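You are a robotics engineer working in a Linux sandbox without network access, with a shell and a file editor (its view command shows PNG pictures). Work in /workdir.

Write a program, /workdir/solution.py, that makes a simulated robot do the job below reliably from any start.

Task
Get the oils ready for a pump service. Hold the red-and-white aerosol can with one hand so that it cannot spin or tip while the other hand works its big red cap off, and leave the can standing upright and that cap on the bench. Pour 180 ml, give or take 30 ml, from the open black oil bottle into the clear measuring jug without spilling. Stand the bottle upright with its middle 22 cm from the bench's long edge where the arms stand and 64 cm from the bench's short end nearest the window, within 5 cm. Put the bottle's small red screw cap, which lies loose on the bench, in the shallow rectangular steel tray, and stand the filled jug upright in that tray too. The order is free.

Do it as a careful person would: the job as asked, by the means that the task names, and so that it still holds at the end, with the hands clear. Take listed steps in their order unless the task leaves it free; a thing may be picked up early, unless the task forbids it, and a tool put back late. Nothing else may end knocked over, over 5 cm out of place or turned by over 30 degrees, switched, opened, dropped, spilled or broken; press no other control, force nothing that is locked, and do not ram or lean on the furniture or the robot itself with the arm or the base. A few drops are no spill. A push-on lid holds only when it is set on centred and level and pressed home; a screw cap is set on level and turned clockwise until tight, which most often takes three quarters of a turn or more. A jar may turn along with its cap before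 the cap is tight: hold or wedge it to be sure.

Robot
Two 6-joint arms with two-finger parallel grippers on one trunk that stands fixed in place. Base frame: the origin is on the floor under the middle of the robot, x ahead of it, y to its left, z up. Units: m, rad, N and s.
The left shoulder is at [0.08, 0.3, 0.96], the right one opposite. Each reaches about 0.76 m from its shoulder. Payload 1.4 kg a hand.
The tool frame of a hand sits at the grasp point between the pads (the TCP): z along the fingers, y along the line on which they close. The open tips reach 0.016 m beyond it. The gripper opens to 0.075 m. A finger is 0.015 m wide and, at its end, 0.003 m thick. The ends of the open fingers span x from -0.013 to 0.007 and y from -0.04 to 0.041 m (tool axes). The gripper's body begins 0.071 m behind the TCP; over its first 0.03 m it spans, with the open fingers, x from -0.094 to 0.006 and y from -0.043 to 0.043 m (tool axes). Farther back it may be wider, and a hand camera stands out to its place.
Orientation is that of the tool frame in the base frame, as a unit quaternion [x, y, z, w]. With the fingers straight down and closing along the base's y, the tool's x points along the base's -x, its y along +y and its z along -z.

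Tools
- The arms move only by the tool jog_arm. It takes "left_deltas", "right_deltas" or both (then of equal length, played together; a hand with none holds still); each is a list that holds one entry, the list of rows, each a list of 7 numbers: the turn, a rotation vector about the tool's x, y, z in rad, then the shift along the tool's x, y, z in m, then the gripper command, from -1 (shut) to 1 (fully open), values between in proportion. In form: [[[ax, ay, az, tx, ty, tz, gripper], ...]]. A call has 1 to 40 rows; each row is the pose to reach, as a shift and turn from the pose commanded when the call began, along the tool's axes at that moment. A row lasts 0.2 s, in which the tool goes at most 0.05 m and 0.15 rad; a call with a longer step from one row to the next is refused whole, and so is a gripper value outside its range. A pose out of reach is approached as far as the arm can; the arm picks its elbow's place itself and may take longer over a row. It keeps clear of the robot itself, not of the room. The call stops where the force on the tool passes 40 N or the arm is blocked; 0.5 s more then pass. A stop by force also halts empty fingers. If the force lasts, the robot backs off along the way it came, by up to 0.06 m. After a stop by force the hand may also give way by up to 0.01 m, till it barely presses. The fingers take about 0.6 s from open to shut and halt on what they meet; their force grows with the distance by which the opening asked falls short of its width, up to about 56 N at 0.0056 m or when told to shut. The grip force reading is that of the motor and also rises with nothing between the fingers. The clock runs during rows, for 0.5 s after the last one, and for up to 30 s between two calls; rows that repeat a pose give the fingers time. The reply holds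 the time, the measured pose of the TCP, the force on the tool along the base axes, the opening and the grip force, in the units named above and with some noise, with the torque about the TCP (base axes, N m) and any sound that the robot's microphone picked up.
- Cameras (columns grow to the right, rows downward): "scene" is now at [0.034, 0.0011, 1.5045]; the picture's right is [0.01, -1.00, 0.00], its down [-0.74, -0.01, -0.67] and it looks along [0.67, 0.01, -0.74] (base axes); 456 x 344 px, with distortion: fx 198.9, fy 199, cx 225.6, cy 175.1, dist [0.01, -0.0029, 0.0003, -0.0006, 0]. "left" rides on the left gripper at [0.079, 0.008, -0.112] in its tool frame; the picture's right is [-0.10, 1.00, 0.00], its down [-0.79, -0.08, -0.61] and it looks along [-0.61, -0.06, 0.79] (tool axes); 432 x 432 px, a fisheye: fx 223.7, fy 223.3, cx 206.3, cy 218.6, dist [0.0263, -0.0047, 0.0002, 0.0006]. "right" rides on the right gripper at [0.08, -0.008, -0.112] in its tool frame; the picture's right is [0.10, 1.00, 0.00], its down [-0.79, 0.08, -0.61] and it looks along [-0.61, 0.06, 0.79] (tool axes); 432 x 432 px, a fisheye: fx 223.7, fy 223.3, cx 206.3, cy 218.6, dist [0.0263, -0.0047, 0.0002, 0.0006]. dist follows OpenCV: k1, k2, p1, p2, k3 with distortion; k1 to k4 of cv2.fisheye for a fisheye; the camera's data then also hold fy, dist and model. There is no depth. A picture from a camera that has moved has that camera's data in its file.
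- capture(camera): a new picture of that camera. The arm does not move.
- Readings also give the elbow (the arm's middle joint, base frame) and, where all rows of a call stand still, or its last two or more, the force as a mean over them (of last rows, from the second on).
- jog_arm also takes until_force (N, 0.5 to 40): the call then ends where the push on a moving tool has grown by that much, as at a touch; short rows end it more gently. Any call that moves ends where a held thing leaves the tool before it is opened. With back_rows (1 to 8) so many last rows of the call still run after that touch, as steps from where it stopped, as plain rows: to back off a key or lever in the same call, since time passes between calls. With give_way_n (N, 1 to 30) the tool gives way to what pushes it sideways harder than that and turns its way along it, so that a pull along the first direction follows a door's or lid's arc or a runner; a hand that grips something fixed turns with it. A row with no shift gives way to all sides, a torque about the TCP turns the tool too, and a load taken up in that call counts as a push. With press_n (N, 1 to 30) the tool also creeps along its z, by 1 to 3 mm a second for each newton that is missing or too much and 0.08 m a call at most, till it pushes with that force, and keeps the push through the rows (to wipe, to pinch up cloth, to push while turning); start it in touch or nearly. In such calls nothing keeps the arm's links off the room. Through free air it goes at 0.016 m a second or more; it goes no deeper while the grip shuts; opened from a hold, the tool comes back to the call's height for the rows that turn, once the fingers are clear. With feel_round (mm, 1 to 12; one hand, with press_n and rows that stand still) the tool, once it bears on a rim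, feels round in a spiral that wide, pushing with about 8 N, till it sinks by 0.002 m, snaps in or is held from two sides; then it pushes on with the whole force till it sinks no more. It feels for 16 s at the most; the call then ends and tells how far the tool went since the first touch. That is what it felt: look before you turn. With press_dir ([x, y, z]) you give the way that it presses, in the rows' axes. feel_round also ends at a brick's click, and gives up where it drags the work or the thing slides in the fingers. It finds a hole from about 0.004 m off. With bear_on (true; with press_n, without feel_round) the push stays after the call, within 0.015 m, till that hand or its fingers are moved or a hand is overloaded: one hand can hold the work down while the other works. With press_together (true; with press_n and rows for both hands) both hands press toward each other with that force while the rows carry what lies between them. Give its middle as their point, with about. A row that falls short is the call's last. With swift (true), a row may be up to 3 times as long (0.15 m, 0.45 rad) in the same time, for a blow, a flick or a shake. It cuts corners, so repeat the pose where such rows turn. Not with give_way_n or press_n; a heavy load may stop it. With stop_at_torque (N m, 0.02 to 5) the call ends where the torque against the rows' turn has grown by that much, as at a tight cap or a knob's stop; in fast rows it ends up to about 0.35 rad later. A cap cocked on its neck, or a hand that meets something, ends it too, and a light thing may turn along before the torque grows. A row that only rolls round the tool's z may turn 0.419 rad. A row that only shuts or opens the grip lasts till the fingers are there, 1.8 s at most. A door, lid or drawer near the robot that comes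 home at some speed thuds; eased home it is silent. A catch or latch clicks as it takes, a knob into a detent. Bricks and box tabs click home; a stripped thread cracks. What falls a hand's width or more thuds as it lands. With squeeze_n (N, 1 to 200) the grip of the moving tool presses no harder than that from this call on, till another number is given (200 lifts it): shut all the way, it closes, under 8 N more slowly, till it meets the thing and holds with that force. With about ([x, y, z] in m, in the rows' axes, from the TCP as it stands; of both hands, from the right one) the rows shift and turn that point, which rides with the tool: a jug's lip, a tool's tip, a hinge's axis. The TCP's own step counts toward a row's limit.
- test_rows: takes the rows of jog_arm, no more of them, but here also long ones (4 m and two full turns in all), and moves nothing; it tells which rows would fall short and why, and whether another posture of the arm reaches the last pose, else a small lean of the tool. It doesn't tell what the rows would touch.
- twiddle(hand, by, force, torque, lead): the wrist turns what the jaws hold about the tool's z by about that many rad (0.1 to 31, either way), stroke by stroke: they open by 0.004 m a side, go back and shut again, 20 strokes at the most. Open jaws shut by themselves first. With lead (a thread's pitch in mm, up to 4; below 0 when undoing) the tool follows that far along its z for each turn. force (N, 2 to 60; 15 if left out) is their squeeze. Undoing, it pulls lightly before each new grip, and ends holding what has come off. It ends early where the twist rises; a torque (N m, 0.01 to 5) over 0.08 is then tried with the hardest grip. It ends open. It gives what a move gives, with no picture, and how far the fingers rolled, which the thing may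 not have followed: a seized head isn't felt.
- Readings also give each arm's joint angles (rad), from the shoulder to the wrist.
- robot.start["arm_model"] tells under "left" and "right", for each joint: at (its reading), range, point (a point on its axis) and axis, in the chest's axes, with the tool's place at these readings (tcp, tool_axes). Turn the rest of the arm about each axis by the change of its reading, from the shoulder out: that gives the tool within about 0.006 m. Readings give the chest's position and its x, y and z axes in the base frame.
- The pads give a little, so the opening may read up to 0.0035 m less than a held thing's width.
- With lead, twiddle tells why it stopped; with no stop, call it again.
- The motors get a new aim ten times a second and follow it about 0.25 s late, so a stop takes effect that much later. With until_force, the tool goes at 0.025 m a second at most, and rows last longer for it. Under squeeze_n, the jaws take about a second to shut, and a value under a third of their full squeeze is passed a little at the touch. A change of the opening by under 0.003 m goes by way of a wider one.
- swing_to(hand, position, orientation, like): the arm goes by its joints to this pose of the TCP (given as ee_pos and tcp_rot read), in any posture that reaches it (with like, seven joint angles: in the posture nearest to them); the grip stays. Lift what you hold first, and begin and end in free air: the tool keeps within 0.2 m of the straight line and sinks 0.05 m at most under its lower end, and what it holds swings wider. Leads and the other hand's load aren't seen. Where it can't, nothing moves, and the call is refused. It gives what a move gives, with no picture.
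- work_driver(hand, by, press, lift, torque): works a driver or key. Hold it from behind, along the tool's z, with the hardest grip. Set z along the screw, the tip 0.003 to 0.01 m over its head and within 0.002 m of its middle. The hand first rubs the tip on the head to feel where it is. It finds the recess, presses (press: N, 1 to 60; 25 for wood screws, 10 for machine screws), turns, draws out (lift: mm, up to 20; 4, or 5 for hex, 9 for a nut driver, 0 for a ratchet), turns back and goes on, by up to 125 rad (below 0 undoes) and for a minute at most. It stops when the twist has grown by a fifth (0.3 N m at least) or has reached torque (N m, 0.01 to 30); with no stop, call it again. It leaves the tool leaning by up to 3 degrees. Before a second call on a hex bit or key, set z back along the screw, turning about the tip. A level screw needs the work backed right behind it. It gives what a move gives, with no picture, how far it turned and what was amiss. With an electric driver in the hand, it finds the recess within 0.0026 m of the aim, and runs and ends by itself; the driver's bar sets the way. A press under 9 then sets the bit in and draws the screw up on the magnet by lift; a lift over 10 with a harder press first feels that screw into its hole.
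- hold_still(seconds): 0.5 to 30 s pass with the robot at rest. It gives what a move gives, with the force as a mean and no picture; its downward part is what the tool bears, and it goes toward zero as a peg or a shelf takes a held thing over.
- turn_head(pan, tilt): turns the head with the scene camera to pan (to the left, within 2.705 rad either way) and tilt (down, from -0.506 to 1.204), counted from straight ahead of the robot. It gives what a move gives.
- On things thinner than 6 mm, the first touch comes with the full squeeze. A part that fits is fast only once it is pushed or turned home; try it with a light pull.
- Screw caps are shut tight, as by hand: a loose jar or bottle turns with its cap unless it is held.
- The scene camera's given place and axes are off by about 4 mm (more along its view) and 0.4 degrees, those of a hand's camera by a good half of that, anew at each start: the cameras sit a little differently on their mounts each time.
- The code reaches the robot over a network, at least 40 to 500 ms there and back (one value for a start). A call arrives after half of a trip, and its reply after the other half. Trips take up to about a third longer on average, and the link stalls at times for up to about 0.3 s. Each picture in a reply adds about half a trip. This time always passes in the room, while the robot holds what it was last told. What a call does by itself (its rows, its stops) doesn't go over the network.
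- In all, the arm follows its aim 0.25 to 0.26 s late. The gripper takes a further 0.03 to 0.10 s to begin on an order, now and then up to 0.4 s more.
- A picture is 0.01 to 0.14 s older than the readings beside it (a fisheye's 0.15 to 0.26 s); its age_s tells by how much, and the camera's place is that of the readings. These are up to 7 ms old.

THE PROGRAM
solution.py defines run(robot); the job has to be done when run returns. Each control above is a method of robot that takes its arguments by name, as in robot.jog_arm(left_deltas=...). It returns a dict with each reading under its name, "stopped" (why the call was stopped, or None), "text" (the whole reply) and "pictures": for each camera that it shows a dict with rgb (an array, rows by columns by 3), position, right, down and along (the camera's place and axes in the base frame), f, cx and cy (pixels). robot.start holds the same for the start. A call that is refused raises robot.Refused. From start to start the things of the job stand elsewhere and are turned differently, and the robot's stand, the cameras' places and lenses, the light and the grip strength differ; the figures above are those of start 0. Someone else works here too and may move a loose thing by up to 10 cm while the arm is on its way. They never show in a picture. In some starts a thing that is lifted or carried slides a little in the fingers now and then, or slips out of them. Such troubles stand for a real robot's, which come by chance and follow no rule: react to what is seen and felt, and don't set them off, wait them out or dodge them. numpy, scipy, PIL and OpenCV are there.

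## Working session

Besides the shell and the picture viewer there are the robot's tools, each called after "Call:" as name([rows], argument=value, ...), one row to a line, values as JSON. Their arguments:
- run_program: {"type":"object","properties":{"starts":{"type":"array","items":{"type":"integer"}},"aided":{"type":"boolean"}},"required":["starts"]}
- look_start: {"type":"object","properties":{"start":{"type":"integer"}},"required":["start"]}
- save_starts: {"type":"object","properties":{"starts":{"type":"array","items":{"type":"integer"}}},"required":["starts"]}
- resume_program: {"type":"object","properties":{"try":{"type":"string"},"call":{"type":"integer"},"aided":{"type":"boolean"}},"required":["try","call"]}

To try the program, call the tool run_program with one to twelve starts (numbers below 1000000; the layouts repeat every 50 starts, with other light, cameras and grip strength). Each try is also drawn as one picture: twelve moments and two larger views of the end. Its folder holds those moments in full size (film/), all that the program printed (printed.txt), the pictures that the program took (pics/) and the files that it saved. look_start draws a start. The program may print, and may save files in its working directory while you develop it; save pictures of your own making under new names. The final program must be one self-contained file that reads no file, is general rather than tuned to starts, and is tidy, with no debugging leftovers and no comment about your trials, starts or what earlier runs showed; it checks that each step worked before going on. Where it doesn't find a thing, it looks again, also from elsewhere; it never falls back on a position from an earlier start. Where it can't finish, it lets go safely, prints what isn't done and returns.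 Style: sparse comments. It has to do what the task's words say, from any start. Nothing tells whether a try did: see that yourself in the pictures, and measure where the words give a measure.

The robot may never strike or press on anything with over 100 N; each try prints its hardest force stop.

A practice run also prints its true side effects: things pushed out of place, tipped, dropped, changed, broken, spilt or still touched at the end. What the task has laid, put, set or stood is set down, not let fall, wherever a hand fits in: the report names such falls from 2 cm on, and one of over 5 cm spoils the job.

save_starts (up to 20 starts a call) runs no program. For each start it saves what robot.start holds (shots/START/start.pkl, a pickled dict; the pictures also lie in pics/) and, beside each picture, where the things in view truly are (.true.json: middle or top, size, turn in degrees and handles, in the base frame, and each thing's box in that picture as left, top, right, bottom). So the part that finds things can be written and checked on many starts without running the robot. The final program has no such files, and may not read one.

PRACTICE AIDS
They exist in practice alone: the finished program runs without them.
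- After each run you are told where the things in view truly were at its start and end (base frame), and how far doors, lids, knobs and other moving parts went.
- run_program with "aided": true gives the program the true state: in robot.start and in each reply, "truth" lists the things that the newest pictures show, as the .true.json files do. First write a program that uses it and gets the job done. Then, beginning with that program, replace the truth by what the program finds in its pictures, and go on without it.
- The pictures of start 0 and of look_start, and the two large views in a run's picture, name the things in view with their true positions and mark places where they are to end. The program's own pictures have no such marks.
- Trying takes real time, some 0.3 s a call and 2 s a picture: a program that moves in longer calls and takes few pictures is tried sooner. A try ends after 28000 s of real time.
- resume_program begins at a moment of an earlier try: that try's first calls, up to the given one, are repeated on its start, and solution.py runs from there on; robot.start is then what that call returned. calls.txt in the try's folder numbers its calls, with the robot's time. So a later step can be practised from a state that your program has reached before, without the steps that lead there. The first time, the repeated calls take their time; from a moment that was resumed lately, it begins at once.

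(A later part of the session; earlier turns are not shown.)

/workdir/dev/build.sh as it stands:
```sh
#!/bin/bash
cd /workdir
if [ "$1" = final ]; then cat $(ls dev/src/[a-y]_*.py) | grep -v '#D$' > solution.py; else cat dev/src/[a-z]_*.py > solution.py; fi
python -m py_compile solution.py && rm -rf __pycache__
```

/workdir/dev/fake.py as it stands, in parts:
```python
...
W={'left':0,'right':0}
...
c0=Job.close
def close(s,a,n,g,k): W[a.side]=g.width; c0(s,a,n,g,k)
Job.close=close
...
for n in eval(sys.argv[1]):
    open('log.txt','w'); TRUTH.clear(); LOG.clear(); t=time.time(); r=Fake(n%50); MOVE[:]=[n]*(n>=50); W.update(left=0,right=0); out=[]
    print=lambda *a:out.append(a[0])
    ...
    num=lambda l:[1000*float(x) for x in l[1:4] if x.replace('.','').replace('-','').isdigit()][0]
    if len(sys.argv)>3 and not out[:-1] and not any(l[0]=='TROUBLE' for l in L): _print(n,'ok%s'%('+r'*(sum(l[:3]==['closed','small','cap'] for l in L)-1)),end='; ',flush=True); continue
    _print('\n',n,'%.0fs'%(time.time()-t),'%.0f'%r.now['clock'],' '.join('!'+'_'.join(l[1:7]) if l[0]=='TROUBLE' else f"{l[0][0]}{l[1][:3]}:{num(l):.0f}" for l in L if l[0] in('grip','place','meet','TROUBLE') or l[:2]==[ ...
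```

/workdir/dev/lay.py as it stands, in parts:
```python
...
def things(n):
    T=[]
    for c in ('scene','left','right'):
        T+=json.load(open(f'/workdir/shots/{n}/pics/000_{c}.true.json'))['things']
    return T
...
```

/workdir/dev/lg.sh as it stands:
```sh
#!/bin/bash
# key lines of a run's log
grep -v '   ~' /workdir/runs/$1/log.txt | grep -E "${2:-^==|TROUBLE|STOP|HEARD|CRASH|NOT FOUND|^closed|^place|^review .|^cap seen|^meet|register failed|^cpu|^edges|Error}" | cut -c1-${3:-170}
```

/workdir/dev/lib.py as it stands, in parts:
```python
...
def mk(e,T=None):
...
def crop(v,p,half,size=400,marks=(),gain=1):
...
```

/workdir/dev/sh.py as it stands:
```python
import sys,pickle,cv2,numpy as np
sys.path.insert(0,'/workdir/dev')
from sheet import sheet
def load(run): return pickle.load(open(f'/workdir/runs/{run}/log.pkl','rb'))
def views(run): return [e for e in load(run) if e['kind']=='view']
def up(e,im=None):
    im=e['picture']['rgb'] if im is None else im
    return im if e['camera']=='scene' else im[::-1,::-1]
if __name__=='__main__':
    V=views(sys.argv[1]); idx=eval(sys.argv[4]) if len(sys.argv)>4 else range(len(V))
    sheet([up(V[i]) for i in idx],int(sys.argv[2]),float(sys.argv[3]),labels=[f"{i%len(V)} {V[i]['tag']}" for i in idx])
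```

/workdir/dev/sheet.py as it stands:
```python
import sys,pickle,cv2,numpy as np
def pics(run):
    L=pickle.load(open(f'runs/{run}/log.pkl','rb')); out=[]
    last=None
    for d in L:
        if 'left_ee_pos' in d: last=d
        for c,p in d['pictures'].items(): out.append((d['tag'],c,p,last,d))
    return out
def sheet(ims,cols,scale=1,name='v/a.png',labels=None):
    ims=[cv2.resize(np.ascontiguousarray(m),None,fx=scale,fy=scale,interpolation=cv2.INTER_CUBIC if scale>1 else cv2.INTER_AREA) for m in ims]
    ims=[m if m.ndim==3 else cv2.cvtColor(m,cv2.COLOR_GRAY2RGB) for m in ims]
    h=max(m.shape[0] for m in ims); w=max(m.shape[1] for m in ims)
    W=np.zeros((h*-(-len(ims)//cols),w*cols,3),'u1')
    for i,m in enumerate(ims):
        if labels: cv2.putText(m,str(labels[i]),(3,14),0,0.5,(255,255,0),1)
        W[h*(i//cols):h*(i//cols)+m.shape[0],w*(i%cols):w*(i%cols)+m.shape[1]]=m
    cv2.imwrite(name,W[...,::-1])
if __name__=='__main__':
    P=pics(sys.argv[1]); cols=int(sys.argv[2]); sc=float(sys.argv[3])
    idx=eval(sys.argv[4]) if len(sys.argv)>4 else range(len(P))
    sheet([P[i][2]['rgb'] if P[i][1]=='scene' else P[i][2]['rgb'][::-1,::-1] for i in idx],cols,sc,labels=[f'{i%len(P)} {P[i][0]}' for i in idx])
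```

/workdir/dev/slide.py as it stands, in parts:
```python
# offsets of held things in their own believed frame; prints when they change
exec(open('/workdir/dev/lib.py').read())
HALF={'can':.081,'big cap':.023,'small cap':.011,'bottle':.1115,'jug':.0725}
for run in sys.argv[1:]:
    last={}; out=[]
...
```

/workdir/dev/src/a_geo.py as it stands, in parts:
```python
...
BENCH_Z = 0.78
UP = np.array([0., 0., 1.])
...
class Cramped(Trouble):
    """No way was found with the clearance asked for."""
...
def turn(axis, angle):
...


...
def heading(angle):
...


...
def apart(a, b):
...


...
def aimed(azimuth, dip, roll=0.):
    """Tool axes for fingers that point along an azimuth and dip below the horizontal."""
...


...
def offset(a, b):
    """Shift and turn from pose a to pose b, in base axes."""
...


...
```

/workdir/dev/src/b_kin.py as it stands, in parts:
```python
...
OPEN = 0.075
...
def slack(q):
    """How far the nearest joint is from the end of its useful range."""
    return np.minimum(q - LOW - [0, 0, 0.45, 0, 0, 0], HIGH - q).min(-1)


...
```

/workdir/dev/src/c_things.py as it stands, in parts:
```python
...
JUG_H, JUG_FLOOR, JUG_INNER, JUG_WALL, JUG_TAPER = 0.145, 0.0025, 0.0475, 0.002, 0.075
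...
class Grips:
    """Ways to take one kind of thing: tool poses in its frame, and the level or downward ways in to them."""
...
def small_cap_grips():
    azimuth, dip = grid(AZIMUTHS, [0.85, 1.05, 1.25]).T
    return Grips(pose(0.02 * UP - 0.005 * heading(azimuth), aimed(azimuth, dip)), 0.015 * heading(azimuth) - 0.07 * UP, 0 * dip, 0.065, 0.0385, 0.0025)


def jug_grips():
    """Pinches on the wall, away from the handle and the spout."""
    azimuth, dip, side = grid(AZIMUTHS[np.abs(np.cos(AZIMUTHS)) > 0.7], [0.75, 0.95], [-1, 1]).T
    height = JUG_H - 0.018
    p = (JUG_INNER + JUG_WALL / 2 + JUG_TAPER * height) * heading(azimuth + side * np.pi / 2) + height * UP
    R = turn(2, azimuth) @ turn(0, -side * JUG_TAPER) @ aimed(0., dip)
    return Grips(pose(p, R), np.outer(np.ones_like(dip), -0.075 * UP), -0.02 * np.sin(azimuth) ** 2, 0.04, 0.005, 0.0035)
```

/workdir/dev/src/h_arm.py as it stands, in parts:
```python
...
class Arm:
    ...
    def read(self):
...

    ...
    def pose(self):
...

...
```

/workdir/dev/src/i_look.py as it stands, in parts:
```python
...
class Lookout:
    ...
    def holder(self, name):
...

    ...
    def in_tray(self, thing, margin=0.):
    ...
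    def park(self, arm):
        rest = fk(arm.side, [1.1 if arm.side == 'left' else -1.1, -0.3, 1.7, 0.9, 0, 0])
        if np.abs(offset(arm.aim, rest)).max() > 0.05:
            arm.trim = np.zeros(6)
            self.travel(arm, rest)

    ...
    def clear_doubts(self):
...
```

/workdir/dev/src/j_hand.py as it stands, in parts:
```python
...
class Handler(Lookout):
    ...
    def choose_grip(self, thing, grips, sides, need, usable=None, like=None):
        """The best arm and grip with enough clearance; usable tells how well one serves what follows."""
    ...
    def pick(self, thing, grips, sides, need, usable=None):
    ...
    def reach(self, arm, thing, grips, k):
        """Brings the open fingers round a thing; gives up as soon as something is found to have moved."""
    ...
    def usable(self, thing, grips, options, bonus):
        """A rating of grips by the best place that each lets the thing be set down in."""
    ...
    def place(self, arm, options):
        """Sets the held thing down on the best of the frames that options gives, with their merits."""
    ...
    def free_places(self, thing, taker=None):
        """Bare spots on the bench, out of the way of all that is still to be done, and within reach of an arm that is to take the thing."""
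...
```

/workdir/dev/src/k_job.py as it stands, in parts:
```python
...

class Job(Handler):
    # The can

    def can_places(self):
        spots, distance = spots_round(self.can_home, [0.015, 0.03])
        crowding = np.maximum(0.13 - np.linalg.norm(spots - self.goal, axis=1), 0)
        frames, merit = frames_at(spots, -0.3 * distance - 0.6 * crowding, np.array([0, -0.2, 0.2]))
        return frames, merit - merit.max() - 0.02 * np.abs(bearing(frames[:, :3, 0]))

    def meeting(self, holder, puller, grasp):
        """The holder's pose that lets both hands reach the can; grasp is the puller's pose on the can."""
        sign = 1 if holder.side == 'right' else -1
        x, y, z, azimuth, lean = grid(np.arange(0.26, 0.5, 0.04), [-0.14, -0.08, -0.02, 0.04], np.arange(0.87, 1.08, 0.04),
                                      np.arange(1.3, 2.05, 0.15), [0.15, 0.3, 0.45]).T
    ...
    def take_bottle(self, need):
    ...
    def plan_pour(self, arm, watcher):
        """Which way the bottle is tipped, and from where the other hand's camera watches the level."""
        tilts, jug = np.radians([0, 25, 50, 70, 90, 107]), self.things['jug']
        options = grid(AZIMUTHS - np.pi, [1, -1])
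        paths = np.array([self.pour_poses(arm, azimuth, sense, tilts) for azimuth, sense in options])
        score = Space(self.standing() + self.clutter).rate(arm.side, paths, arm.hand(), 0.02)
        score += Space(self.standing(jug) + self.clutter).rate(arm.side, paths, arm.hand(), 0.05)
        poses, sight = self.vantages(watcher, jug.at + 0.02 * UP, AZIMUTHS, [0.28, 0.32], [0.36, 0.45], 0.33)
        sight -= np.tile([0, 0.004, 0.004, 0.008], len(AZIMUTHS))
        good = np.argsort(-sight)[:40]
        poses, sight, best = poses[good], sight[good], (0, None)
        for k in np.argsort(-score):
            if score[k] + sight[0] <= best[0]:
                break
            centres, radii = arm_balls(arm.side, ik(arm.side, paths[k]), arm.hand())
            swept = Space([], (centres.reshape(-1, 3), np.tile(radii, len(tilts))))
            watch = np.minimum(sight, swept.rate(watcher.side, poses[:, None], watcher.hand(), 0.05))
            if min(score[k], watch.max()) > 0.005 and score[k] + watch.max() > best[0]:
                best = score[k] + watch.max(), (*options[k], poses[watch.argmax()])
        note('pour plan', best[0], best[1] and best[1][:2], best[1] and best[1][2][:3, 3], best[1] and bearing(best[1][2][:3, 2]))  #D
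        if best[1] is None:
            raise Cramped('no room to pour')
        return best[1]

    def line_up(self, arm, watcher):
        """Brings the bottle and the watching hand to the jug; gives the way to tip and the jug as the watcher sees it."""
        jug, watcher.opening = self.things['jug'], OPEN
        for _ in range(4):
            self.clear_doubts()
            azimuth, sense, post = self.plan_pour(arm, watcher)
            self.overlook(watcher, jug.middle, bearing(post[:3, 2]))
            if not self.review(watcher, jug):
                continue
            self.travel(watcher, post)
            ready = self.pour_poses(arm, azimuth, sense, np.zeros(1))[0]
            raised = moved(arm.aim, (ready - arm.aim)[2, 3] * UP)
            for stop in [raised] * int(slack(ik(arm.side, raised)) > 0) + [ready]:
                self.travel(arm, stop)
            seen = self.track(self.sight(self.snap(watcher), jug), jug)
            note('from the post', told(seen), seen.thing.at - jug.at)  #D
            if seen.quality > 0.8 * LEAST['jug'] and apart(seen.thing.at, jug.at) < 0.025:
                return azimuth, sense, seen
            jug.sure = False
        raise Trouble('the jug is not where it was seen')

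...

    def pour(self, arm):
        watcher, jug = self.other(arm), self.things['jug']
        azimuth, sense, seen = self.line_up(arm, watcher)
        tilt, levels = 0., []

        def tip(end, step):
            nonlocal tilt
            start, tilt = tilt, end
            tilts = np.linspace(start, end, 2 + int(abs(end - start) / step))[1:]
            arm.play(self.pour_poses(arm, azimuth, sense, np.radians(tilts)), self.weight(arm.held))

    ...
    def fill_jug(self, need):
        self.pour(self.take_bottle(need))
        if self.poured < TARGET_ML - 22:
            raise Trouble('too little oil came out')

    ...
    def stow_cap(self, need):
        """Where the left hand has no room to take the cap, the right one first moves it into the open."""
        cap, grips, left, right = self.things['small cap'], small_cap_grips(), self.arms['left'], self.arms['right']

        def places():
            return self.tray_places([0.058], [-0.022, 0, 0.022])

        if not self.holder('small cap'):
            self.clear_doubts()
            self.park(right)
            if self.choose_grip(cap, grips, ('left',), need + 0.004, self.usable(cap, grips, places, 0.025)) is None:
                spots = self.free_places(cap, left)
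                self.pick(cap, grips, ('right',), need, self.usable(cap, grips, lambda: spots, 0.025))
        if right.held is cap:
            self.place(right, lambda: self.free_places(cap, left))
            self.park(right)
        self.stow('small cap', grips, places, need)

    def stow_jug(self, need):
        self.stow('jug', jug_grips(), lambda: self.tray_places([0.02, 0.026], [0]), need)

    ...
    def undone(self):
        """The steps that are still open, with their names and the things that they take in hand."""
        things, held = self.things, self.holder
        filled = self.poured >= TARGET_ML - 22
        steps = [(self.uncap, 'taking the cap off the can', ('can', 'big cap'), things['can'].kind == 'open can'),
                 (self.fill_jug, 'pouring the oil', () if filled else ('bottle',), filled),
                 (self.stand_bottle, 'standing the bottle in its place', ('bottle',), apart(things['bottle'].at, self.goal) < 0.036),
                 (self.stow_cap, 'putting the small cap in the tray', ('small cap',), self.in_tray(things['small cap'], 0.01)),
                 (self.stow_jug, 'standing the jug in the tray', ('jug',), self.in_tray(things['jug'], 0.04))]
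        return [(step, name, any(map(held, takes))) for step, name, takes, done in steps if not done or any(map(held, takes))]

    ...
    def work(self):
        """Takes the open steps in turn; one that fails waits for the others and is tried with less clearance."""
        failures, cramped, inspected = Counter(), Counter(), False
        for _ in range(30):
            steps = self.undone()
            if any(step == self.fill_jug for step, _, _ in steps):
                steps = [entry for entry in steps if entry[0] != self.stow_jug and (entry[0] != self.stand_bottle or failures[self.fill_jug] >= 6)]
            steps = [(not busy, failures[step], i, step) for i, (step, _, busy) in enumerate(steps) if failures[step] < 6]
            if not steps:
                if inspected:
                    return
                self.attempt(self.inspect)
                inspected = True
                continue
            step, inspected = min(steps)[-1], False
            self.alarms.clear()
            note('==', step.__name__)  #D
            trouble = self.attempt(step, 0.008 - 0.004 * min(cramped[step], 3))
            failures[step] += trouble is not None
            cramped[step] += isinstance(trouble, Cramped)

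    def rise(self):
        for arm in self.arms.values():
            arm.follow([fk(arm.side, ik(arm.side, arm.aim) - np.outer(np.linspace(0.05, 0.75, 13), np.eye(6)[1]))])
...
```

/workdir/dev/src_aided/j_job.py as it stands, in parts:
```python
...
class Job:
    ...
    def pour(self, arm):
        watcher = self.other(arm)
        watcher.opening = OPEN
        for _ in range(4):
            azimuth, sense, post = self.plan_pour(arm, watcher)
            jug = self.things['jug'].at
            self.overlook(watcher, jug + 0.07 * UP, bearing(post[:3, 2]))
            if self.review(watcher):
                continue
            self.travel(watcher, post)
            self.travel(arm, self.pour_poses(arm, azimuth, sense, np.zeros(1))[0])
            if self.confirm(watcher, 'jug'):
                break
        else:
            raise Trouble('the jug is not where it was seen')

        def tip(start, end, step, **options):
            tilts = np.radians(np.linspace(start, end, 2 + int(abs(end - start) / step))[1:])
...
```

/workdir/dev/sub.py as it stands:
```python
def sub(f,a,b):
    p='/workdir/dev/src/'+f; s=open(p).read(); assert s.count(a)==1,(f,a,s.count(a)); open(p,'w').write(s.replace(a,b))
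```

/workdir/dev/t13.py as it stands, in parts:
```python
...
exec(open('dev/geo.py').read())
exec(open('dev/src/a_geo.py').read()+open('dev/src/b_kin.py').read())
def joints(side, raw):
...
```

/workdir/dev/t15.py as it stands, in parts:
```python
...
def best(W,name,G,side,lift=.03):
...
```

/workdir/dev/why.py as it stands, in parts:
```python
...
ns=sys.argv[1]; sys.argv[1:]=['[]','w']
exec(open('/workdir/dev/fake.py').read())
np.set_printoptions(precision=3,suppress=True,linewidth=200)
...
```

```bash
cd /workdir && python - <<'E'
import sys; sys.path.insert(0,'dev')
from sub import sub
sub('b_kin.py','[0, 0, 0.45, 0, 0, 0]','[0, 0, 0.33, 0, 0, 0]')
sub('c_things.py','[0.85, 1.05, 1.25]).T','[0.73, 0.88, 1.05, 1.25]).T')
sub('c_things.py','''[0.75, 0.95], [-1, 1]).T
    height = JUG_H - 0.018
    p = (JUG_INNER + JUG_WALL / 2 + JUG_TAPER * height) * heading(azimuth + side * np.pi / 2) + height * UP
    R = turn(2, azimuth) @ turn(0, -side * JUG_TAPER) @ aimed(0., dip)
    return Grips(pose(p, R), np.outer(np.ones_like(dip), -0.075 * UP), -0.02 * np.sin(azimuth) ** 2, 0.04, 0.005, 0.0035)
''','''[0.5, 0.62, 0.75, 0.95], [-1, 1]).T
    depth = np.minimum(0.006 + 0.016 * dip, 0.018)
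    p = (JUG_INNER + JUG_TAPER * (JUG_H - 0.018)) * heading(azimuth + side * np.pi / 2) + np.outer(JUG_H - depth, UP)
    p += (0.5 * (depth + 0.007 / np.cos(dip)) / np.tan(dip) - 0.007)[:, None] * heading(azimuth)
    R = turn(2, azimuth) @ turn(0, -side * JUG_TAPER) @ aimed(0., dip)
    merit = -0.02 * np.sin(azimuth) ** 2 - 0.05 * np.maximum(0.75 - dip, 0)
    return Grips(pose(p, R), np.outer(np.ones_like(dip), -0.065 * UP), merit, 0.04, 0.0055, 0.0045)
''')
sub('i_look.py','''        if np.abs(offset(arm.aim, rest)).max() > 0.05:''','''        if arm.held is None and np.abs(offset(arm.aim, rest)).max() > 0.05:''')
sub('k_job.py','''        if best[1] is None:
            raise Cramped('no room to pour')
        return best[1]
''','''        return best[1]

    def shift_jug(self, need):
        """Stands the jug in the open, where both arms reach it."""
        jug, grips, left = self.things['jug'], jug_grips(), self.arms['left']
        spots = self.free_places(jug, left)
        self.pick(jug, grips, ('left',), need, self.usable(jug, grips, lambda: spots, 0.025))
        self.place(left, lambda: self.free_places(jug, left))
''')
sub('k_job.py','''            azimuth, sense, post = self.plan_pour(arm, watcher)
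''','''            plan = self.plan_pour(arm, watcher)
            if plan is None:
                self.shift_jug(need)
                continue
            azimuth, sense, post = plan
''')
sub('k_job.py','''        jug, watcher.opening = self.things['jug'], OPEN
        for _ in range(4):
            self.clear_doubts()
''','''        jug = self.things['jug']
        for _ in range(5):
            self.clear_doubts()
            watcher.opening = OPEN
''')
sub('k_job.py','def line_up(self, arm, watcher):','def line_up(self, arm, watcher, need):')
sub('k_job.py','self.line_up(arm, watcher)','self.line_up(arm, watcher, need)')
sub('k_job.py','def pour(self, arm):','def pour(self, arm, need):')
sub('k_job.py','self.pour(self.take_bottle(need))','self.pour(self.take_bottle(need), need)')
sub('k_job.py','''        """Where the left hand has no room to take the cap, the right one first moves it into the open."""''','''        """If the left hand has no room to take the cap even once the bottle is done with, the cap or the jug is moved first."""''')
sub('k_job.py','''        if not self.holder('small cap'):
            self.clear_doubts()
            self.park(right)
            if self.choose_grip(cap, grips, ('left',), need + 0.004, self.usable(cap, grips, places, 0.025)) is None:
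                spots = self.free_places(cap, left)
                self.pick(cap, grips, ('right',), need, self.usable(cap, grips, lambda: spots, 0.025))
''','''        if not self.holder('small cap'):
            self.clear_doubts()
            self.park(right)
            if self.choose_grip(cap, grips, ('left',), need + 0.004, self.usable(cap, grips, places, 0.025)) is None:
                if not self.failures[self.stow_cap]:
                    raise Cramped('no room to take the small cap yet')
                spots = self.free_places(cap, left)
                relay = (cap, grips, ('right',), need, self.usable(cap, grips, lambda: spots, 0.025))
                if self.choose_grip(*relay):
                    self.pick(*relay)
                elif apart(cap.at, self.things['jug'].at) < 0.2:
                    self.shift_jug(need)
''')
sub('k_job.py','''        steps = [(self.uncap, 'taking the cap off the can', ('can', 'big cap'), things['can'].kind == 'open can'),
''','''        steps = [(self.stow_cap, 'putting the small cap in the tray', ('small cap',), self.in_tray(things['small cap'], 0.01)),
                 (self.uncap, 'taking the cap off the can', ('can', 'big cap'), things['can'].kind == 'open can'),
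''')
sub('k_job.py','''                 (self.stow_cap, 'putting the small cap in the tray', ('small cap',), self.in_tray(things['small cap'], 0.01)),
                 (self.stow_jug''','''                 (self.stow_jug''')
sub('k_job.py','''        failures, cramped, inspected = Counter(), Counter(), False
        for _ in range(30):
            steps = self.undone()
            if any(step == self.fill_jug for step, _, _ in steps):
                steps = [entry for entry in steps if entry[0] != self.stow_jug and (entry[0] != self.stand_bottle or failures[self.fill_jug] >= 6)]
            steps = [(not busy, failures[step], i, step) for i, (step, _, busy) in enumerate(steps) if failures[step] < 6]
''','''        failures, cramped, inspected = self.failures, Counter(), False
        waits = {self.stand_bottle: {self.fill_jug}, self.stow_jug: {self.fill_jug, self.stow_cap}}
        for _ in range(40):
            steps = {step: busy for step, _, busy in self.undone() if failures[step] < 6}
            steps = [(not busy, failures[step], i, step) for i, (step, busy) in enumerate(steps.items())
                     if not waits.get(step, set()) & set(steps) or (busy and step == self.stow_jug)]
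''')
sub('k_job.py','''            cramped[step] += isinstance(trouble, Cramped)
''','''            cramped[step] += isinstance(trouble, Cramped)
            if trouble is None:
                cramped.clear()
''')
sub('k_job.py','''class Job(Handler):
''','''class Job(Handler):
    def __init__(self, robot):
        super().__init__(robot)
        self.failures, self.can_home = Counter(), None

''')
s=open('dev/fake.py').read()
s=s.replace("not any(l[0]=='TROUBLE' for l in L)","not any(l[0]=='TROUBLE' and 'yet' not in l for l in L)").replace("""'ok%s'%('+r'*(sum(l[:3]==['closed','small','cap'] for l in L)-1))""","""'ok%s'%('+y'*any('yet' in l for l in L)+'+r'*(sum(l[:3]==['closed','small','cap'] for l in L)-1)+'+j'*(sum(l[:2]==['closed','jug'] for l in L)-1)+''.join('(%.2f)'%d for d in DIPS if d<.7))""")
s=s.replace("def close(s,a,n,g,k): W[a.side]=g.width;","DIPS=[]\ndef close(s,a,n,g,k): DIPS.extend([-np.arcsin(g.poses[k,2,2])]*(n.kind=='jug')); W[a.side]=g.width;").replace("LOG.clear(); t=","LOG.clear(); DIPS.clear(); t=")
open('dev/fake.py','w').write(s)
E
dev/build.sh; export OMP_NUM_THREADS=1 OPENBLAS_NUM_THREADS=1; (timeout 570 python dev/fake.py "range(40)" a q > /tmp/fa.txt 2>&1 &) ; timeout 570 python dev/fake.py "range(50,90)" b q > /tmp/fb.txt 2>&1; sleep 5; cat /tmp/fa.txt /tmp/fb.txt | cut -c1-420
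```

```text
0 ok; 1 ok; 2 ok; 3 ok; 4 ok+y+r; 5 ok; 6 ok; 7 ok; 8 ok; 9 ok; 10 ok; 11 ok; 
 12 19s 451 gsma:40 gsma:40 gsma:40 psma:15 gcan:24 gcan:34 m0.0:25 pope:39 !no_free_way_for_the_arm !no_free_way_for_the_arm !no_free_way_for_the_arm !no_free_way_for_the_arm pbig:6 gbot:11 gbot:40 gbot:40 pbot:31 gbot:33 gbot:33 ppla:104 pbot:40 gjug:40 gjug:40 pjug:17
13 ok; 14 ok; 15 ok; 16 ok+y; 17 ok; 18 ok; 19 ok; 20 ok+y; 21 ok; 22 ok; 23 ok; 24 ok+y+r; 25 ok+y; 26 ok; 27 ok+y; 28 ok; 29 ok+y+r; 30 ok; 31 ok; 32 ok; 33 ok; 34 ok+y+r; 35 ok; 36 ok(0.62); 37 ok+y; 38 ok; 39 ok; 50 ok(0.50); 51 ok; 52 ok; 53 ok; 54 ok+y; 55 ok; 56 ok; 57 ok; 58 ok; 59 ok; 60 ok; 61 ok(0.50); 
 62 19s 463 gsma:40 gsma:40 gsma:40 psma:15 gcan:24 gcan:34 m0.0:25 pope:39 !no_free_way_for_the_arm !no_free_way_for_the_arm !no_free_way_for_the_arm !no_free_way_for_the_arm pbig:6 gbot:11 gbot:40 gbot:40 pbot:31 gbot:33 gbot:33 ppla:104 ppla:101 pbot:40 gjug:40 gjug:40 pjug:17
63 ok+j; 64 ok; 65 ok; 66 ok+y; 67 ok; 68 ok; 69 ok; 70 ok+y; 71 ok; 72 ok; 73 ok; 74 ok+y; 75 ok+y; 76 ok(0.62); 77 ok+y; 78 ok(0.62); 79 ok+y; 80 ok; 81 ok; 82 ok(0.50); 83 ok(0.62); 
 84 10s 533 gsma:12 !no_room_to_take_the_small gcan:34 gcan:34 m0.0:31 pope:40 pbig:33 gbot:11 gbot:40 gbot:40 pbot:40 gbot:37 gbot:37 ppla:114 ppla:113 pbot:40 gsma:12 gsma:8 gjug:40 gjug:40 pjug:18 gsma:8 !no_room_to_take_the_small gsma:8 gsma:16 gsma:16 gsma:16 psma:22 gsma:33 gsma:33 psma:9 gjug:40 gjug:40 pjug:17
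85 ok; 86 ok+j(0.50); 87 ok+y; 88 ok; 89 ok; 
```

```bash
cd /workdir && python - <<'E'
import sys; sys.path.insert(0,'dev')
from sub import sub
sub('i_look.py','''        if arm.held is None and np.abs(offset(arm.aim, rest)).max() > 0.05:''','''        if (arm.held is None or arm.held.kind == 'big cap') and np.abs(offset(arm.aim, rest)).max() > 0.05:''')
E
sed -i 's/\^cap seen/^spot/' dev/lg.sh; dev/build.sh; export OMP_NUM_THREADS=1 OPENBLAS_NUM_THREADS=1; python dev/fake.py "[12]" a q
```

```text
12 ok; 
```

Call:
run_program(starts=[1,36,52], aided=true)

```text
start 1: the program ran to its end; ended at 718 s after 414 calls; force stops 0; side effects: none; picture: runs/015_start1/film.png
truly, at the start (base frame, m): penetrating oil can middle [0.42, -0.121, 0.861], turned 93.0 degrees; motor oil bottle middle [0.639, -0.086, 0.891], turned -80.0 degrees; measuring jug middle [0.465, 0.159, 0.852], turned 0.0 degrees; front strip of the bench top [0.465, -0.04, 0.78], turned -90.0 degrees; lid middle [0.45, 0.02, 0.791], turned -90.0 degrees; steel parts tray middle [0.479, 0.344, 0.791], turned 69.0 degrees; steel parts tray top [0.479, 0.344, 0.782], turned 69.0 degrees; lid middle [0.42, -0.121, 0.933], turned 93.0 degrees; 24 mm spanner middle [0.63, -0.372, 0.787], turned -88.0 degrees; short T-spanner middle [0.694, 0.51, 0.786], turned 18.0 degrees; loose clutch middle [0.796, 0.321, 0.785], turned -90.0 degrees; clutch rotor middle [0.575, 0.675, 0.84], turned to -0.0 degrees (shut 0.0, open 360.0); stripped engine middle [0.601, 0.697, 0.844], turned -90.0 degrees
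truly, at the end (base frame, m): penetrating oil can middle [0.42, -0.121, 0.861], turned 93.0 degrees; motor oil bottle middle [0.572, -0.142, 0.891], turned -119.0 degrees; measuring jug middle [0.489, 0.315, 0.854], turned 5.0 degrees; front strip of the bench top [0.465, -0.04, 0.78], turned -90.0 degrees; lid middle [0.503, 0.39, 0.792], turned -29.0 degrees; steel parts tray middle [0.479, 0.344, 0.791], turned 69.0 degrees; steel parts tray top [0.479, 0.344, 0.782], turned 69.0 degrees; primer bulb middle [0.545, 0.738, 0.873], slid to -0.0 (shut 0.0, open 0.006)
truly, parts that move: clutch rotor turns from 0 (shut) to 360 (open) degrees: -0 at the start, -0 to -0 on the way, -0 at the end; primer bulb slides from 0 (shut) to 6 (open) mm: -0 at the start, -0 to -0 on the way, -0 at the end; clutch drum turns from 0 (shut) to 360 (open) degrees: 0 at the start, 0 to 0 on the way, 0 at the end; clutch rotor turns from 0 (shut) to 360 (open) degrees: -0 at the start, -0 to -0 on the way, -0 at the end; clutch rotor turns from 0 (shut) to 360 (open) degrees: 0 at the start, 0 to 0 on the way, 0 at the end; choke lever turns from 0 (shut) to 60 (open) degrees: 0 at the start, 0 to 0 on the way, 0 at the end
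The jug holds about 169 ml.

start 36: the program ran to its end; ended at 1281 s after 581 calls; force stops 0; side effects: lubricant tipped; lubricant on the floor; lubricant/cap on the floor; lubricant was pushed out of place; lubricant was dropped, not set down; picture: runs/015_start36/film.png
truly, at the start (base frame, m): penetrating oil can middle [0.525, -0.289, 0.861], turned 76.0 degrees; motor oil bottle middle [0.589, -0.121, 0.891], turned 179.0 degrees; measuring jug middle [0.661, 0.078, 0.852], turned -89.0 degrees; front strip of the bench top [0.565, -0.09, 0.78], turned -90.0 degrees; lid middle [0.55, -0.03, 0.791], turned -90.0 degrees; steel parts tray middle [0.53, 0.349, 0.791], turned -56.0 degrees; steel parts tray top [0.53, 0.349, 0.782], turned -56.0 degrees; lid middle [0.525, -0.289, 0.933], turned 76.0 degrees; clutch rotor middle [0.675, 0.625, 0.84], turned to -0.0 degrees (shut 0.0, open 360.0); short T-spanner middle [0.794, 0.46, 0.786], turned 18.0 degrees
truly, at the end (base frame, m): penetrating oil can middle [0.597, -0.351, 0.033], turned 110.0 degrees; motor oil bottle middle [0.673, -0.183, 0.891], turned -157.0 degrees; measuring jug middle [0.565, 0.322, 0.854], turned -7.0 degrees; front strip of the bench top [0.565, -0.09, 0.78], turned -90.0 degrees; lid middle [0.504, 0.39, 0.792], turned -64.0 degrees; steel parts tray middle [0.53, 0.349, 0.791], turned -57.0 degrees; steel parts tray top [0.53, 0.349, 0.782], turned -57.0 degrees
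truly, parts that move: clutch rotor turns from 0 (shut) to 360 (open) degrees: -0 at the start, -0 to -0 on the way, -0 at the end; primer bulb slides from 0 (shut) to 6 (open) mm: -0 at the start, -0 to -0 on the way, -0 at the end; choke lever turns from 0 (shut) to 60 (open) degrees: 0 at the start, 0 to 0 on the way, 0 at the end; clutch drum turns from 0 (shut) to 360 (open) degrees: 0 at the start, 0 to 0 on the way, 0 at the end; clutch rotor turns from 0 (shut) to 360 (open) degrees: -0 at the start, -0 to -0 on the way, -0 at the end; clutch rotor turns from 0 (shut) to 360 (open) degrees: 0 at the start, 0 to 0 on the way, 0 at the end
Not done: taking the cap off the can.
Not seen standing in its place at the end: the can.
The jug holds about 177 ml.

start 52: the program ran to its end; ended at 586 s after 314 calls; force stops 0; side effects: none; picture: runs/015_start52/film.png
truly, at the start (base frame, m): penetrating oil can middle [0.474, -0.224, 0.861], turned 111.0 degrees; motor oil bottle middle [0.566, -0.049, 0.891], turned -27.0 degrees; measuring jug middle [0.594, 0.113, 0.852], turned 90.0 degrees; front strip of the bench top [0.465, -0.04, 0.78], turned -90.0 degrees; lid middle [0.45, 0.02, 0.791], turned -90.0 degrees; steel parts tray middle [0.423, 0.235, 0.791], turned -107.0 degrees; steel parts tray top [0.423, 0.235, 0.782], turned -107.0 degrees; lid middle [0.474, -0.224, 0.933], turned 111.0 degrees; 24 mm spanner middle [0.63, -0.372, 0.787], turned -88.0 degrees; short T-spanner middle [0.694, 0.51, 0.786], turned 18.0 degrees; loose clutch middle [0.796, 0.321, 0.785], turned -90.0 degrees; clutch rotor middle [0.575, 0.675, 0.84], turned to -0.0 degrees (shut 0.0, open 360.0); stripped engine middle [0.601, 0.697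, 0.844], turned -90.0 degrees
truly, at the end (base frame, m): penetrating oil can middle [0.474, -0.222, 0.861], turned 111.0 degrees; motor oil bottle middle [0.577, -0.127, 0.891], turned -43.0 degrees; measuring jug middle [0.414, 0.223, 0.854], turned 121.0 degrees; front strip of the bench top [0.465, -0.04, 0.78], turned -90.0 degrees; lid middle [0.439, 0.291, 0.792], turned 15.0 degrees; steel parts tray middle [0.423, 0.235, 0.791], turned -107.0 degrees; steel parts tray top [0.423, 0.235, 0.782], turned -107.0 degrees
truly, parts that move: clutch rotor turns from 0 (shut) to 360 (open) degrees: -0 at the start, -0 to -0 on the way, -0 at the end; primer bulb slides from 0 (shut) to 6 (open) mm: -0 at the start, -0 to -0 on the way, -0 at the end; clutch drum turns from 0 (shut) to 360 (open) degrees: 0 at the start, 0 to 0 on the way, 0 at the end
The jug holds about 177 ml.
```

```bash
cd /workdir && export OMP_NUM_THREADS=1 OPENBLAS_NUM_THREADS=1; dev/lg.sh 015_start36 | head -24; awk '/^closed can/,/^TROUBLE/' runs/015_start36/log.txt | cut -c1-150 | head -30; python dev/slide.py 015_start1 015_start36 015_start52
```

```text
edges [5.1 4.4]
== stow_cap
register failed
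closed small cap 0.0384
place small cap 0.006796 [489.9 399.3 782.0]
== uncap
closed can 0.0652
meet 0.02534 [420.0 40.0 870.0] 0.15
spot [-4.0 0.8 -15.8] 0.03/0.59
TROUBLE the big cap was not seen on the can (attempt uncap pull_cap spot_cap)
== uncap
meet 0.02534 [420.0 40.0 870.0] 0.15
spot [-0.7 2.4 -15.4] 0.03/0.59
TROUBLE the big cap was not seen on the can (attempt uncap pull_cap spot_cap)
== uncap
meet 0.02534 [420.0 40.0 870.0] 0.15
spot [-0.7 8.6 -43.6] 0.11/0.67
TROUBLE the big cap was not seen on the can (attempt uncap pull_cap spot_cap)
== uncap
meet 0.02534 [420.0 40.0 870.0] 0.15
spot [2.0 8.9 -41.4] 0.11/0.66
TROUBLE the big cap was not seen on the can (attempt uncap pull_cap spot_cap)
== uncap
meet 0.02534 [420.0 40.0 870.0] 0.15
closed can 0.0652
   ~ r close.slide 208.9 [514.5 -287.1 884.5] e [0.8 -0.3 4.2 -0.3 -1.2 0.3] F (1.8 -0.1 -6.6) w 0.0652  
   ~ r close.slide 210.2 [513.6 -286.1 904.3] e [1.8 -1.3 4.4 -0.2 -1.2 0.2] F (1.1 -0.5 -6.7) w 0.0652  
   ~ r settle.wait 211.2 [515.5 -287.5 908.5] e [-0.1 0.1 0.2 -0.1 -0.6 -0.0] F (0.7 0.7 -5.2) w 0.0652  
view 27 right pick.close (can [5.5 -3.0 -0.9] tilt 0)
meet 0.02534 [420.0 40.0 870.0] 0.15
   ~ r travel.follow 217 [472.0 -138.3 1081.3] e [-54.0 189.1 -111.3 -4.8 2.0 34.5] F (-4 -0.6 -2.1) w 0.0653  
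   ~ r travel.follow 221.9 [420.0 51.7 974.6] e [-2.0 -0.8 -4.6 -0.6 1.1 -0.2] F (-0.8 -0.9 -1.3) w 0.0652  
   ~ r settle.wait 222.9 [418.1 51.2 970.8] e [-0.0 -0.4 -0.7 -0.4 0.2 -0.1] F (-0.5 0 -0.6) w 0.0652  
   ~ l travel.follow 230.2 [399.7 158.5 1012.2] e [-1.3 -0.9 1.1 -0.3 0.4 -0.2] F (-1.4 0.7 1.7) w 0.0754  
   ~ l settle.wait 231.3 [397.0 157.2 1009.5] e [1.4 0.4 3.7 -0.2 -0.5 0.4] F (1.1 -0.5 -1.1) w 0.0754  
   ~ l settle.wait 232.3 [397.5 157.1 1010.5] e [0.9 0.6 2.7 -0.1 -0.7 0.0] F (-2.2 0.8 -1.4) w 0.0754  
   ~ l settle.wait 233.3 [398.9 157.1 1011.4] e [-0.6 0.6 1.8 0.0 -0.2 0.2] F (0.1 0 -1.8) w 0.0754  
   ~ l spot_cap.wait 234.2 [398.9 157.1 1011.5] e [-0.6 0.6 1.7 0.0 -0.2 0.2] F (0.7 0.8 -0.7) w 0.0754  
view 28 left spot_cap.spot (can [3.5 -24.2 -64.9] tilt 12)
spot [-4.0 0.8 -15.8] 0.03/0.59
TROUBLE the big cap was not seen on the can (attempt uncap pull_cap spot_cap)
015_start1 | 16 small cap[7 4 -0 t-0] 17 [4 -15 1 t1] | 26 can[6 3 -0 t-1] | 30 big cap[12 9 1 t-0] 31 [-8 4 -6 t-0] 35 [5 -6 4 t1] | 45 bottle[3 -7 -3 t0] 46 [10 -4 -1 t-0] | 54 bottle[2 -6 0 t1] 57 [3 -2 -5 t1] 60 [11 1 1 t-0] 64 [6 -2 -3 t-1] 93 [8 -11 -12 t-2] 98 [10 -3 -1 t1] 115 [9 -1 -7 t0] 127 [9 -0 -1 t0] 131 [9 -12 1 t3] | 142 jug[16 1 1 t3]
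015_start36 | 17 small cap[7 -4 -2 t1] 18 [7 -15 -1 t1] | 27 can[6 -3 -1 t-1] 28 [-12 -8 -68 t4] 34 [743 249 -707 t52] 37 [735 253 -713 t52] 40 [736 249 -718 t52] 43 [743 248 -712 t52] | 55 bottle[4 -3 2 t1] 58 [-1 -8 1 t-0] | 71 bottle[1 -9 1 t1] 85 [10 -4 -4 t-0] 131 [4 -9 -4 t1] | 166 jug[10 10 -1 t1] 167 [19 -6 -2 t-0]
015_start52 | 17 small cap[-5 -2 -6 t0] 18 [0 5 -3 t-0] | 27 can[-5 5 -1 t0] 29 [-0 9 -2 t1] | 31 big cap[-4 6 -15 t1] 32 [9 0 -14 t-0] 34 [-5 6 0 t-1] 36 [-2 8 -15 t1] | 46 bottle[6 -3 -1 t3] 49 [4 -10 -3 t2] 52 [7 -2 4 t3] 77 [-5 8 -14 t3] | 88 jug[0 9 -2 t2]
```

```bash
cd /workdir && export OMP_NUM_THREADS=1 OPENBLAS_NUM_THREADS=1; awk '/^view 28 /,/^view 35 /' runs/015_start36/log.txt | cut -c1-150 | grep -vE "settle|spot_cap.wait" | head -60 | grep -E "view|STOP|HEARD|~ r"; python dev/sh.py 015_start36 4 0.95 "[26,27,28,29,30,31,32,33]"; ls runs/015_start36/film | head -20
```

```text
view 28 left spot_cap.spot (can [3.5 -24.2 -64.9] tilt 12)
   ~ r travel.follow 246.3 [417.2 51.0 969.0] e [0.9 -0.2 1.0 -0.2 0.1 -0.1] F (-0.2 0.5 -1.5) w 0.0652  
view 29 left spot_cap.spot (can [5.2 -23.2 -65.4] tilt 11)
   ~ r travel.follow 270.1 [416.8 51.1 967.8] e [1.2 -0.3 2.2 -0.2 -0.1 -0.2] F (-0.8 -0.4 -1.7) w 0.0651  
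view 30 left spot_cap.spot (can [5.6 -21.3 -66.5] tilt 11)
   ~ r travel.follow 293.5 [416.2 51.1 967.1] e [1.8 -0.3 3.0 -0.2 -0.3 -0.2] F (0 0.5 -2.8) w 0.065  
view 31 left spot_cap.spot (can [6.2 -20.7 -66.0] tilt 11)
   ~ r travel.follow 317.9 [416.4 50.9 969.3] e [1.6 -0.1 0.7 0.1 -0.5 -0.3] F (-3 -1.8 -2.8) w 0.0651  
view 32 left spot_cap.spot (can [4.7 -20.0 -66.6] tilt 11)
   ~ r travel.follow 341.5 [416.8 51.1 969.6] e [1.2 -0.3 0.4 0.1 -0.3 -0.4] F (-1.4 -0.8 -3.1) w 0.0655  
view 33 left spot_cap.spot (can [4.2 -19.5 -66.5] tilt 10)
   ~ r travel.follow 368.1 [468.1 -112.3 1069.6] e [-4.2 -0.1 -15.8 -1.0 2.6 0.1] F (-3.1 -2.4 -2.5) w 0.075  thud, thud
HEARD thud, thud
   ~ r overlook.wait 369 [468.1 -112.3 1069.6] e [-4.2 -0.1 -15.8 -1.0 2.6 0.1] F (-3.7 -1.3 -2.7) w 0.075  
view 34 right pick.review (can [137.8 -239.4 -1018.7] tilt 90)
view 35 scene pick.review (can [137.8 -239.4 -1018.7] tilt 90)
00_0s.png
01_70s.png
02_156s.png
03_318s.png
04_503s.png
05_640s.png
06_766s.png
07_852s.png
08_981s.png
09_1093s.png
10_1177s.png
11_1281s.png
```

View /workdir/v/a.png

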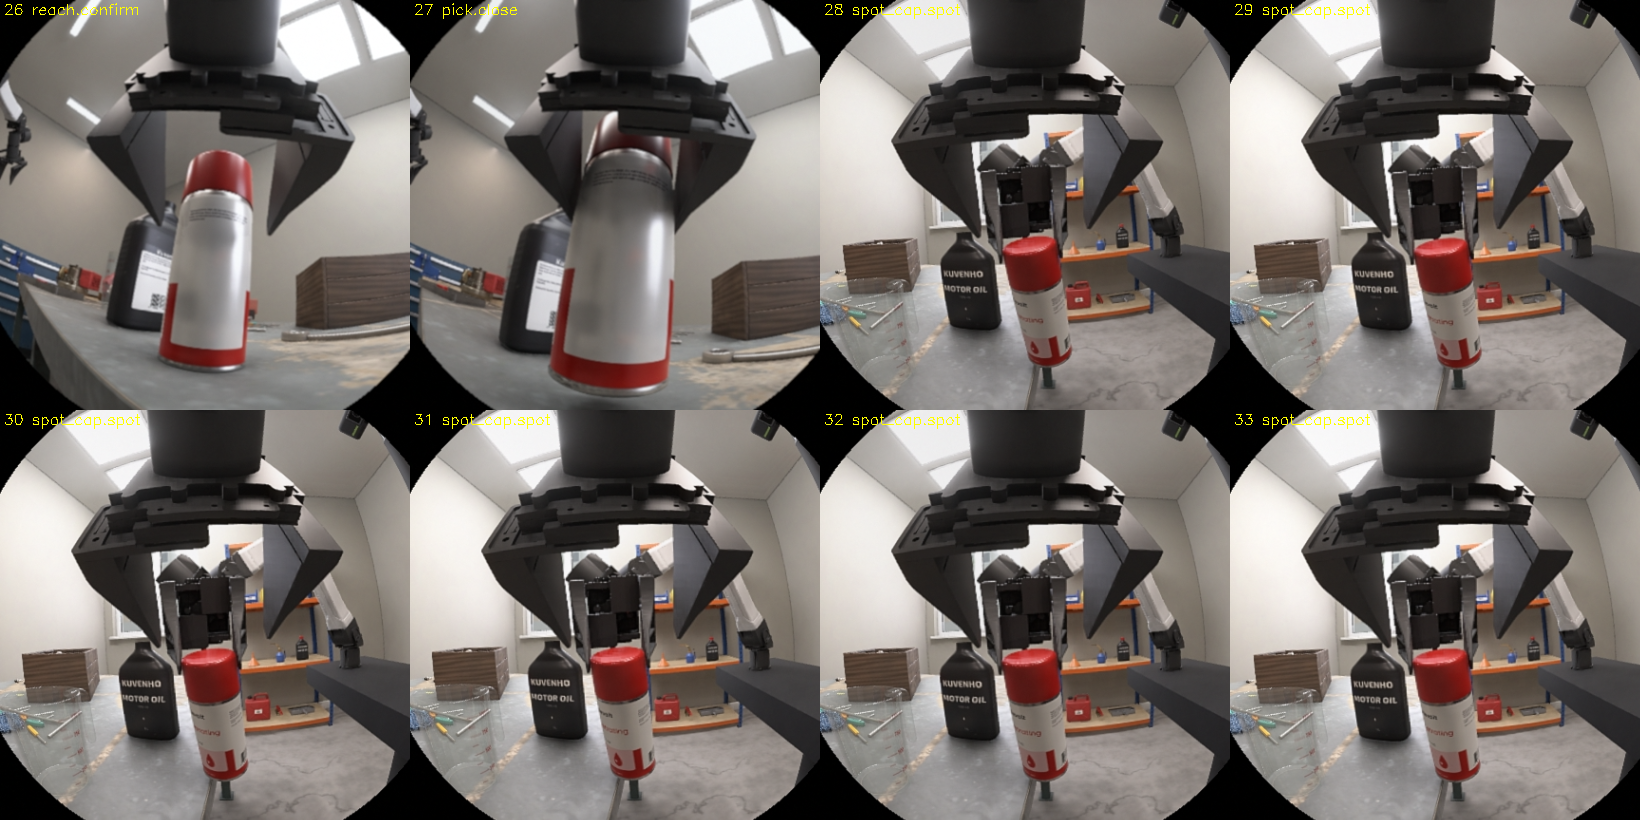

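```bash
cd /workdir && ls runs | tr '\n' ' '; grep -l "left the tool" runs/*/*.txt; grep -h -B3 "left the tool" runs/00*/log.txt runs/01[01]*/log.txt 2>/dev/null | cut -c1-200 | head -30; sed -n 1,3p runs/015_start36/calls.txt | cut -c1-200; grep -v '   ~' runs/015_start1/log.txt | grep -E "^spot|^review .|TROUBLE|^place|^==" | cut -c1-120;  grep -v '   ~' runs/015_start52/log.txt | grep -E "^spot|^review .|TROUBLE" | cut -c1-120
```

```text
003_start31 004_start0 005_start0 005_start19 005_start2 005_start33 006_start0 007_start0 008_start0 009_start0 010_start0 010_start1 012_start52 012_start53 012_start54 012_start55 012_start56 012_start57 012_start58 012_start59 012_start60 012_start61 012_start62 012_start63 013_start0 013_start2 014_start0 014_start1 015_start1 015_start36 015_start52 runs/010_start1/log.txt
runs/014_start1/log.txt
view 87 left lifted (small cap [-1.4 5.2 0.0] tilt 1)
place small cap 0.01667 [499.1 396.3 782.0]
   l travel.follow 477.4 [474.5 213.8 1006.2] e [22.8 178.2 -164.3 -0.0 0.9 32.6] F (5.2 -2.5 1.6) w 0.034  
   l travel.follow 480.3 [496.6 384.9 1010.1] e [0.6 7.1 -168.2 -0.0 1.2 2.1] F (4.3 -0.1 2) w 0 stopped in row 12 (left hand): the held thing left the tool; the commanded pose is now the measured one
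--
    ~~~~~~~~~^^^^^^^^^^^^^^^^^^^^^^
  File "solution.py", line 641, in play
    raise Trouble(f"the {side} arm was stopped: {self.job.now['stopped']}")
<run_path>.Trouble: the left arm was stopped: stopped in row 12 (left hand): the held thing left the tool; the commanded pose is now the measured one
1 3.8 s jog_arm
2 8.8 s jog_arm
3 12.5 s jog_arm
== stow_cap
place small cap 0.01349 [487.4 393.6 782.0]
== uncap
spot [-9.7 -9.2 -0.4] 0.21/0.60
spot [0.1 -0.3 0.3] 0.20/0.60
place open can 0.03703 [413.2 -122.6 780.0]
place big cap 0.01439 [608.7 287.4 780.0]
== fill_jug
place bottle 0.03907 [628.0 -97.7 780.0]
spot [-7.7 5.6 -3.1] 0.44/0.71 0.15/0.32
spot [2.4 4.9 6.3] 0.21/0.43 0.04/0.19
spot [2.6 0.1 1.4] 0.29/0.65 0.02/0.13
TROUBLE too little oil came out (attempt fill_jug)
== fill_jug
spot [-2.7 -2.4 -9.4] 0.44/0.71 0.14/0.30
spot [0.8 1.2 5.4] 0.20/0.42 0.06/0.19
spot [1.4 -0.9 1.9] 0.29/0.67 0.02/0.11
== stand_bottle
place bottle 0.04 [558.7 -137.7 780.0]
== stow_jug
place jug 0.01664 [455.3 316.1 782.0]
spot [2.8 2.1 0.3] 0.20/0.57
spot [2.5 -0.3 0.9] 0.20/0.58
spot [-2.3 -7.6 2.8] 0.17/0.33 0.16/0.27
spot [0.7 -0.8 5.6] 0.15/0.40 0.11/0.30
spot [-0.1 2.0 3.3] 0.23/0.69 0.13/0.28
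```

```bash
cd /workdir && export OMP_NUM_THREADS=1 OPENBLAS_NUM_THREADS=1; cat > dev/pl.sh <<'E'
#!/bin/bash
grep -E "^pour [0-9]|^view|^from the|too little" /workdir/runs/$1/log.txt | awk '/^view/{v=$2} /^pour/{printf "%s:%.0f/%.0f ",v,$3,$4} /^from|too little/{print "\n"$0}'; echo
E
chmod +x dev/pl.sh; for r in 015_start1 015_start36 015_start52; do dev/pl.sh $r; done
```

```text
from the post 0.48/0.93<-13 -4 1 0d> [0.5 2.5 0.0]
64:76/0 65:78/0 66:80/0 67:82/0 68:84/0 69:86/0 70:87/0 71:88/0 72:89/0 73:90/0 74:91/0 75:92/0 76:93/43 77:93/57 78:93/72 79:94/79 80:95/96 81:96/124 82:96/148 83:96/165 84:74/139 85:94/137 86:95/192 87:74/142 88:93/142 89:94/142 90:95/141 91:96/204 92:74/152 
TROUBLE too little oil came out (attempt fill_jug)

from the post 0.43/0.96<-13 -7 1 4d> [-2.0 0.6 0.0]
102:76/158 103:77/156 104:78/158 105:79/160 106:79/158 107:80/158 108:81/158 109:82/158 110:83/158 111:84/158 112:85/158 113:85/160 114:86/160 115:87/160 116:88/160 117:89/156 118:90/156 119:90/158 120:91/158 121:92/158 122:93/158 123:94/158 124:95/158 125:96/215 126:74/165 127:94/163 128:94/161 129:95/219 130:74/169 

from the post 0.15/0.98<-17 16 1 48d> [-7.2 7.6 0.0]

from the post 0.22/0.95<-16 15 1 -1d> [-3.7 4.3 0.0]
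106:76/0 107:78/0 108:80/0 109:82/0 110:84/0 111:86/0 112:87/0 113:88/0 114:89/0 115:90/0 116:91/39 117:91/39 118:91/54 119:92/67 120:93/89 121:93/105 122:93/120 123:93/133 124:93/144 125:93/154 126:93/161 127:93/167 128:94/173 129:94/179 130:74/177 

from the post 0.28/0.92<6 1 1 0d> [-6.7 3.9 0.0]
56:76/0 57:78/0 58:80/0 59:82/0 60:84/0 61:86/0 62:87/0 63:88/0 64:89/0 65:90/38 66:90/54 67:90/74 68:90/87 69:91/101 70:91/109 71:92/122 72:93/137 73:93/156 74:93/165 75:93/179 76:74/177 
```

```bash
cd /workdir && export OMP_NUM_THREADS=1 OPENBLAS_NUM_THREADS=1; cat > dev/jc.py <<'E'
exec(open('/workdir/dev/lib.py').read())
V=views(sys.argv[1]); idx=eval(sys.argv[2]); ims=[]
for i in idx:
    e=V[i]; v=mk(e); p=np.r_[e['truth']['jug'][:2],BENCH_Z+float(sys.argv[3])]
    ims.append(crop(v,p,float(sys.argv[4]),300))
sheet(ims,6,1,labels=[str(i) for i in idx])
E
python dev/jc.py 015_start1 "[76,79,81,83,84,86,87,91,92,124,125,130]" 0.06 0.1
```

```text
(no output)
```

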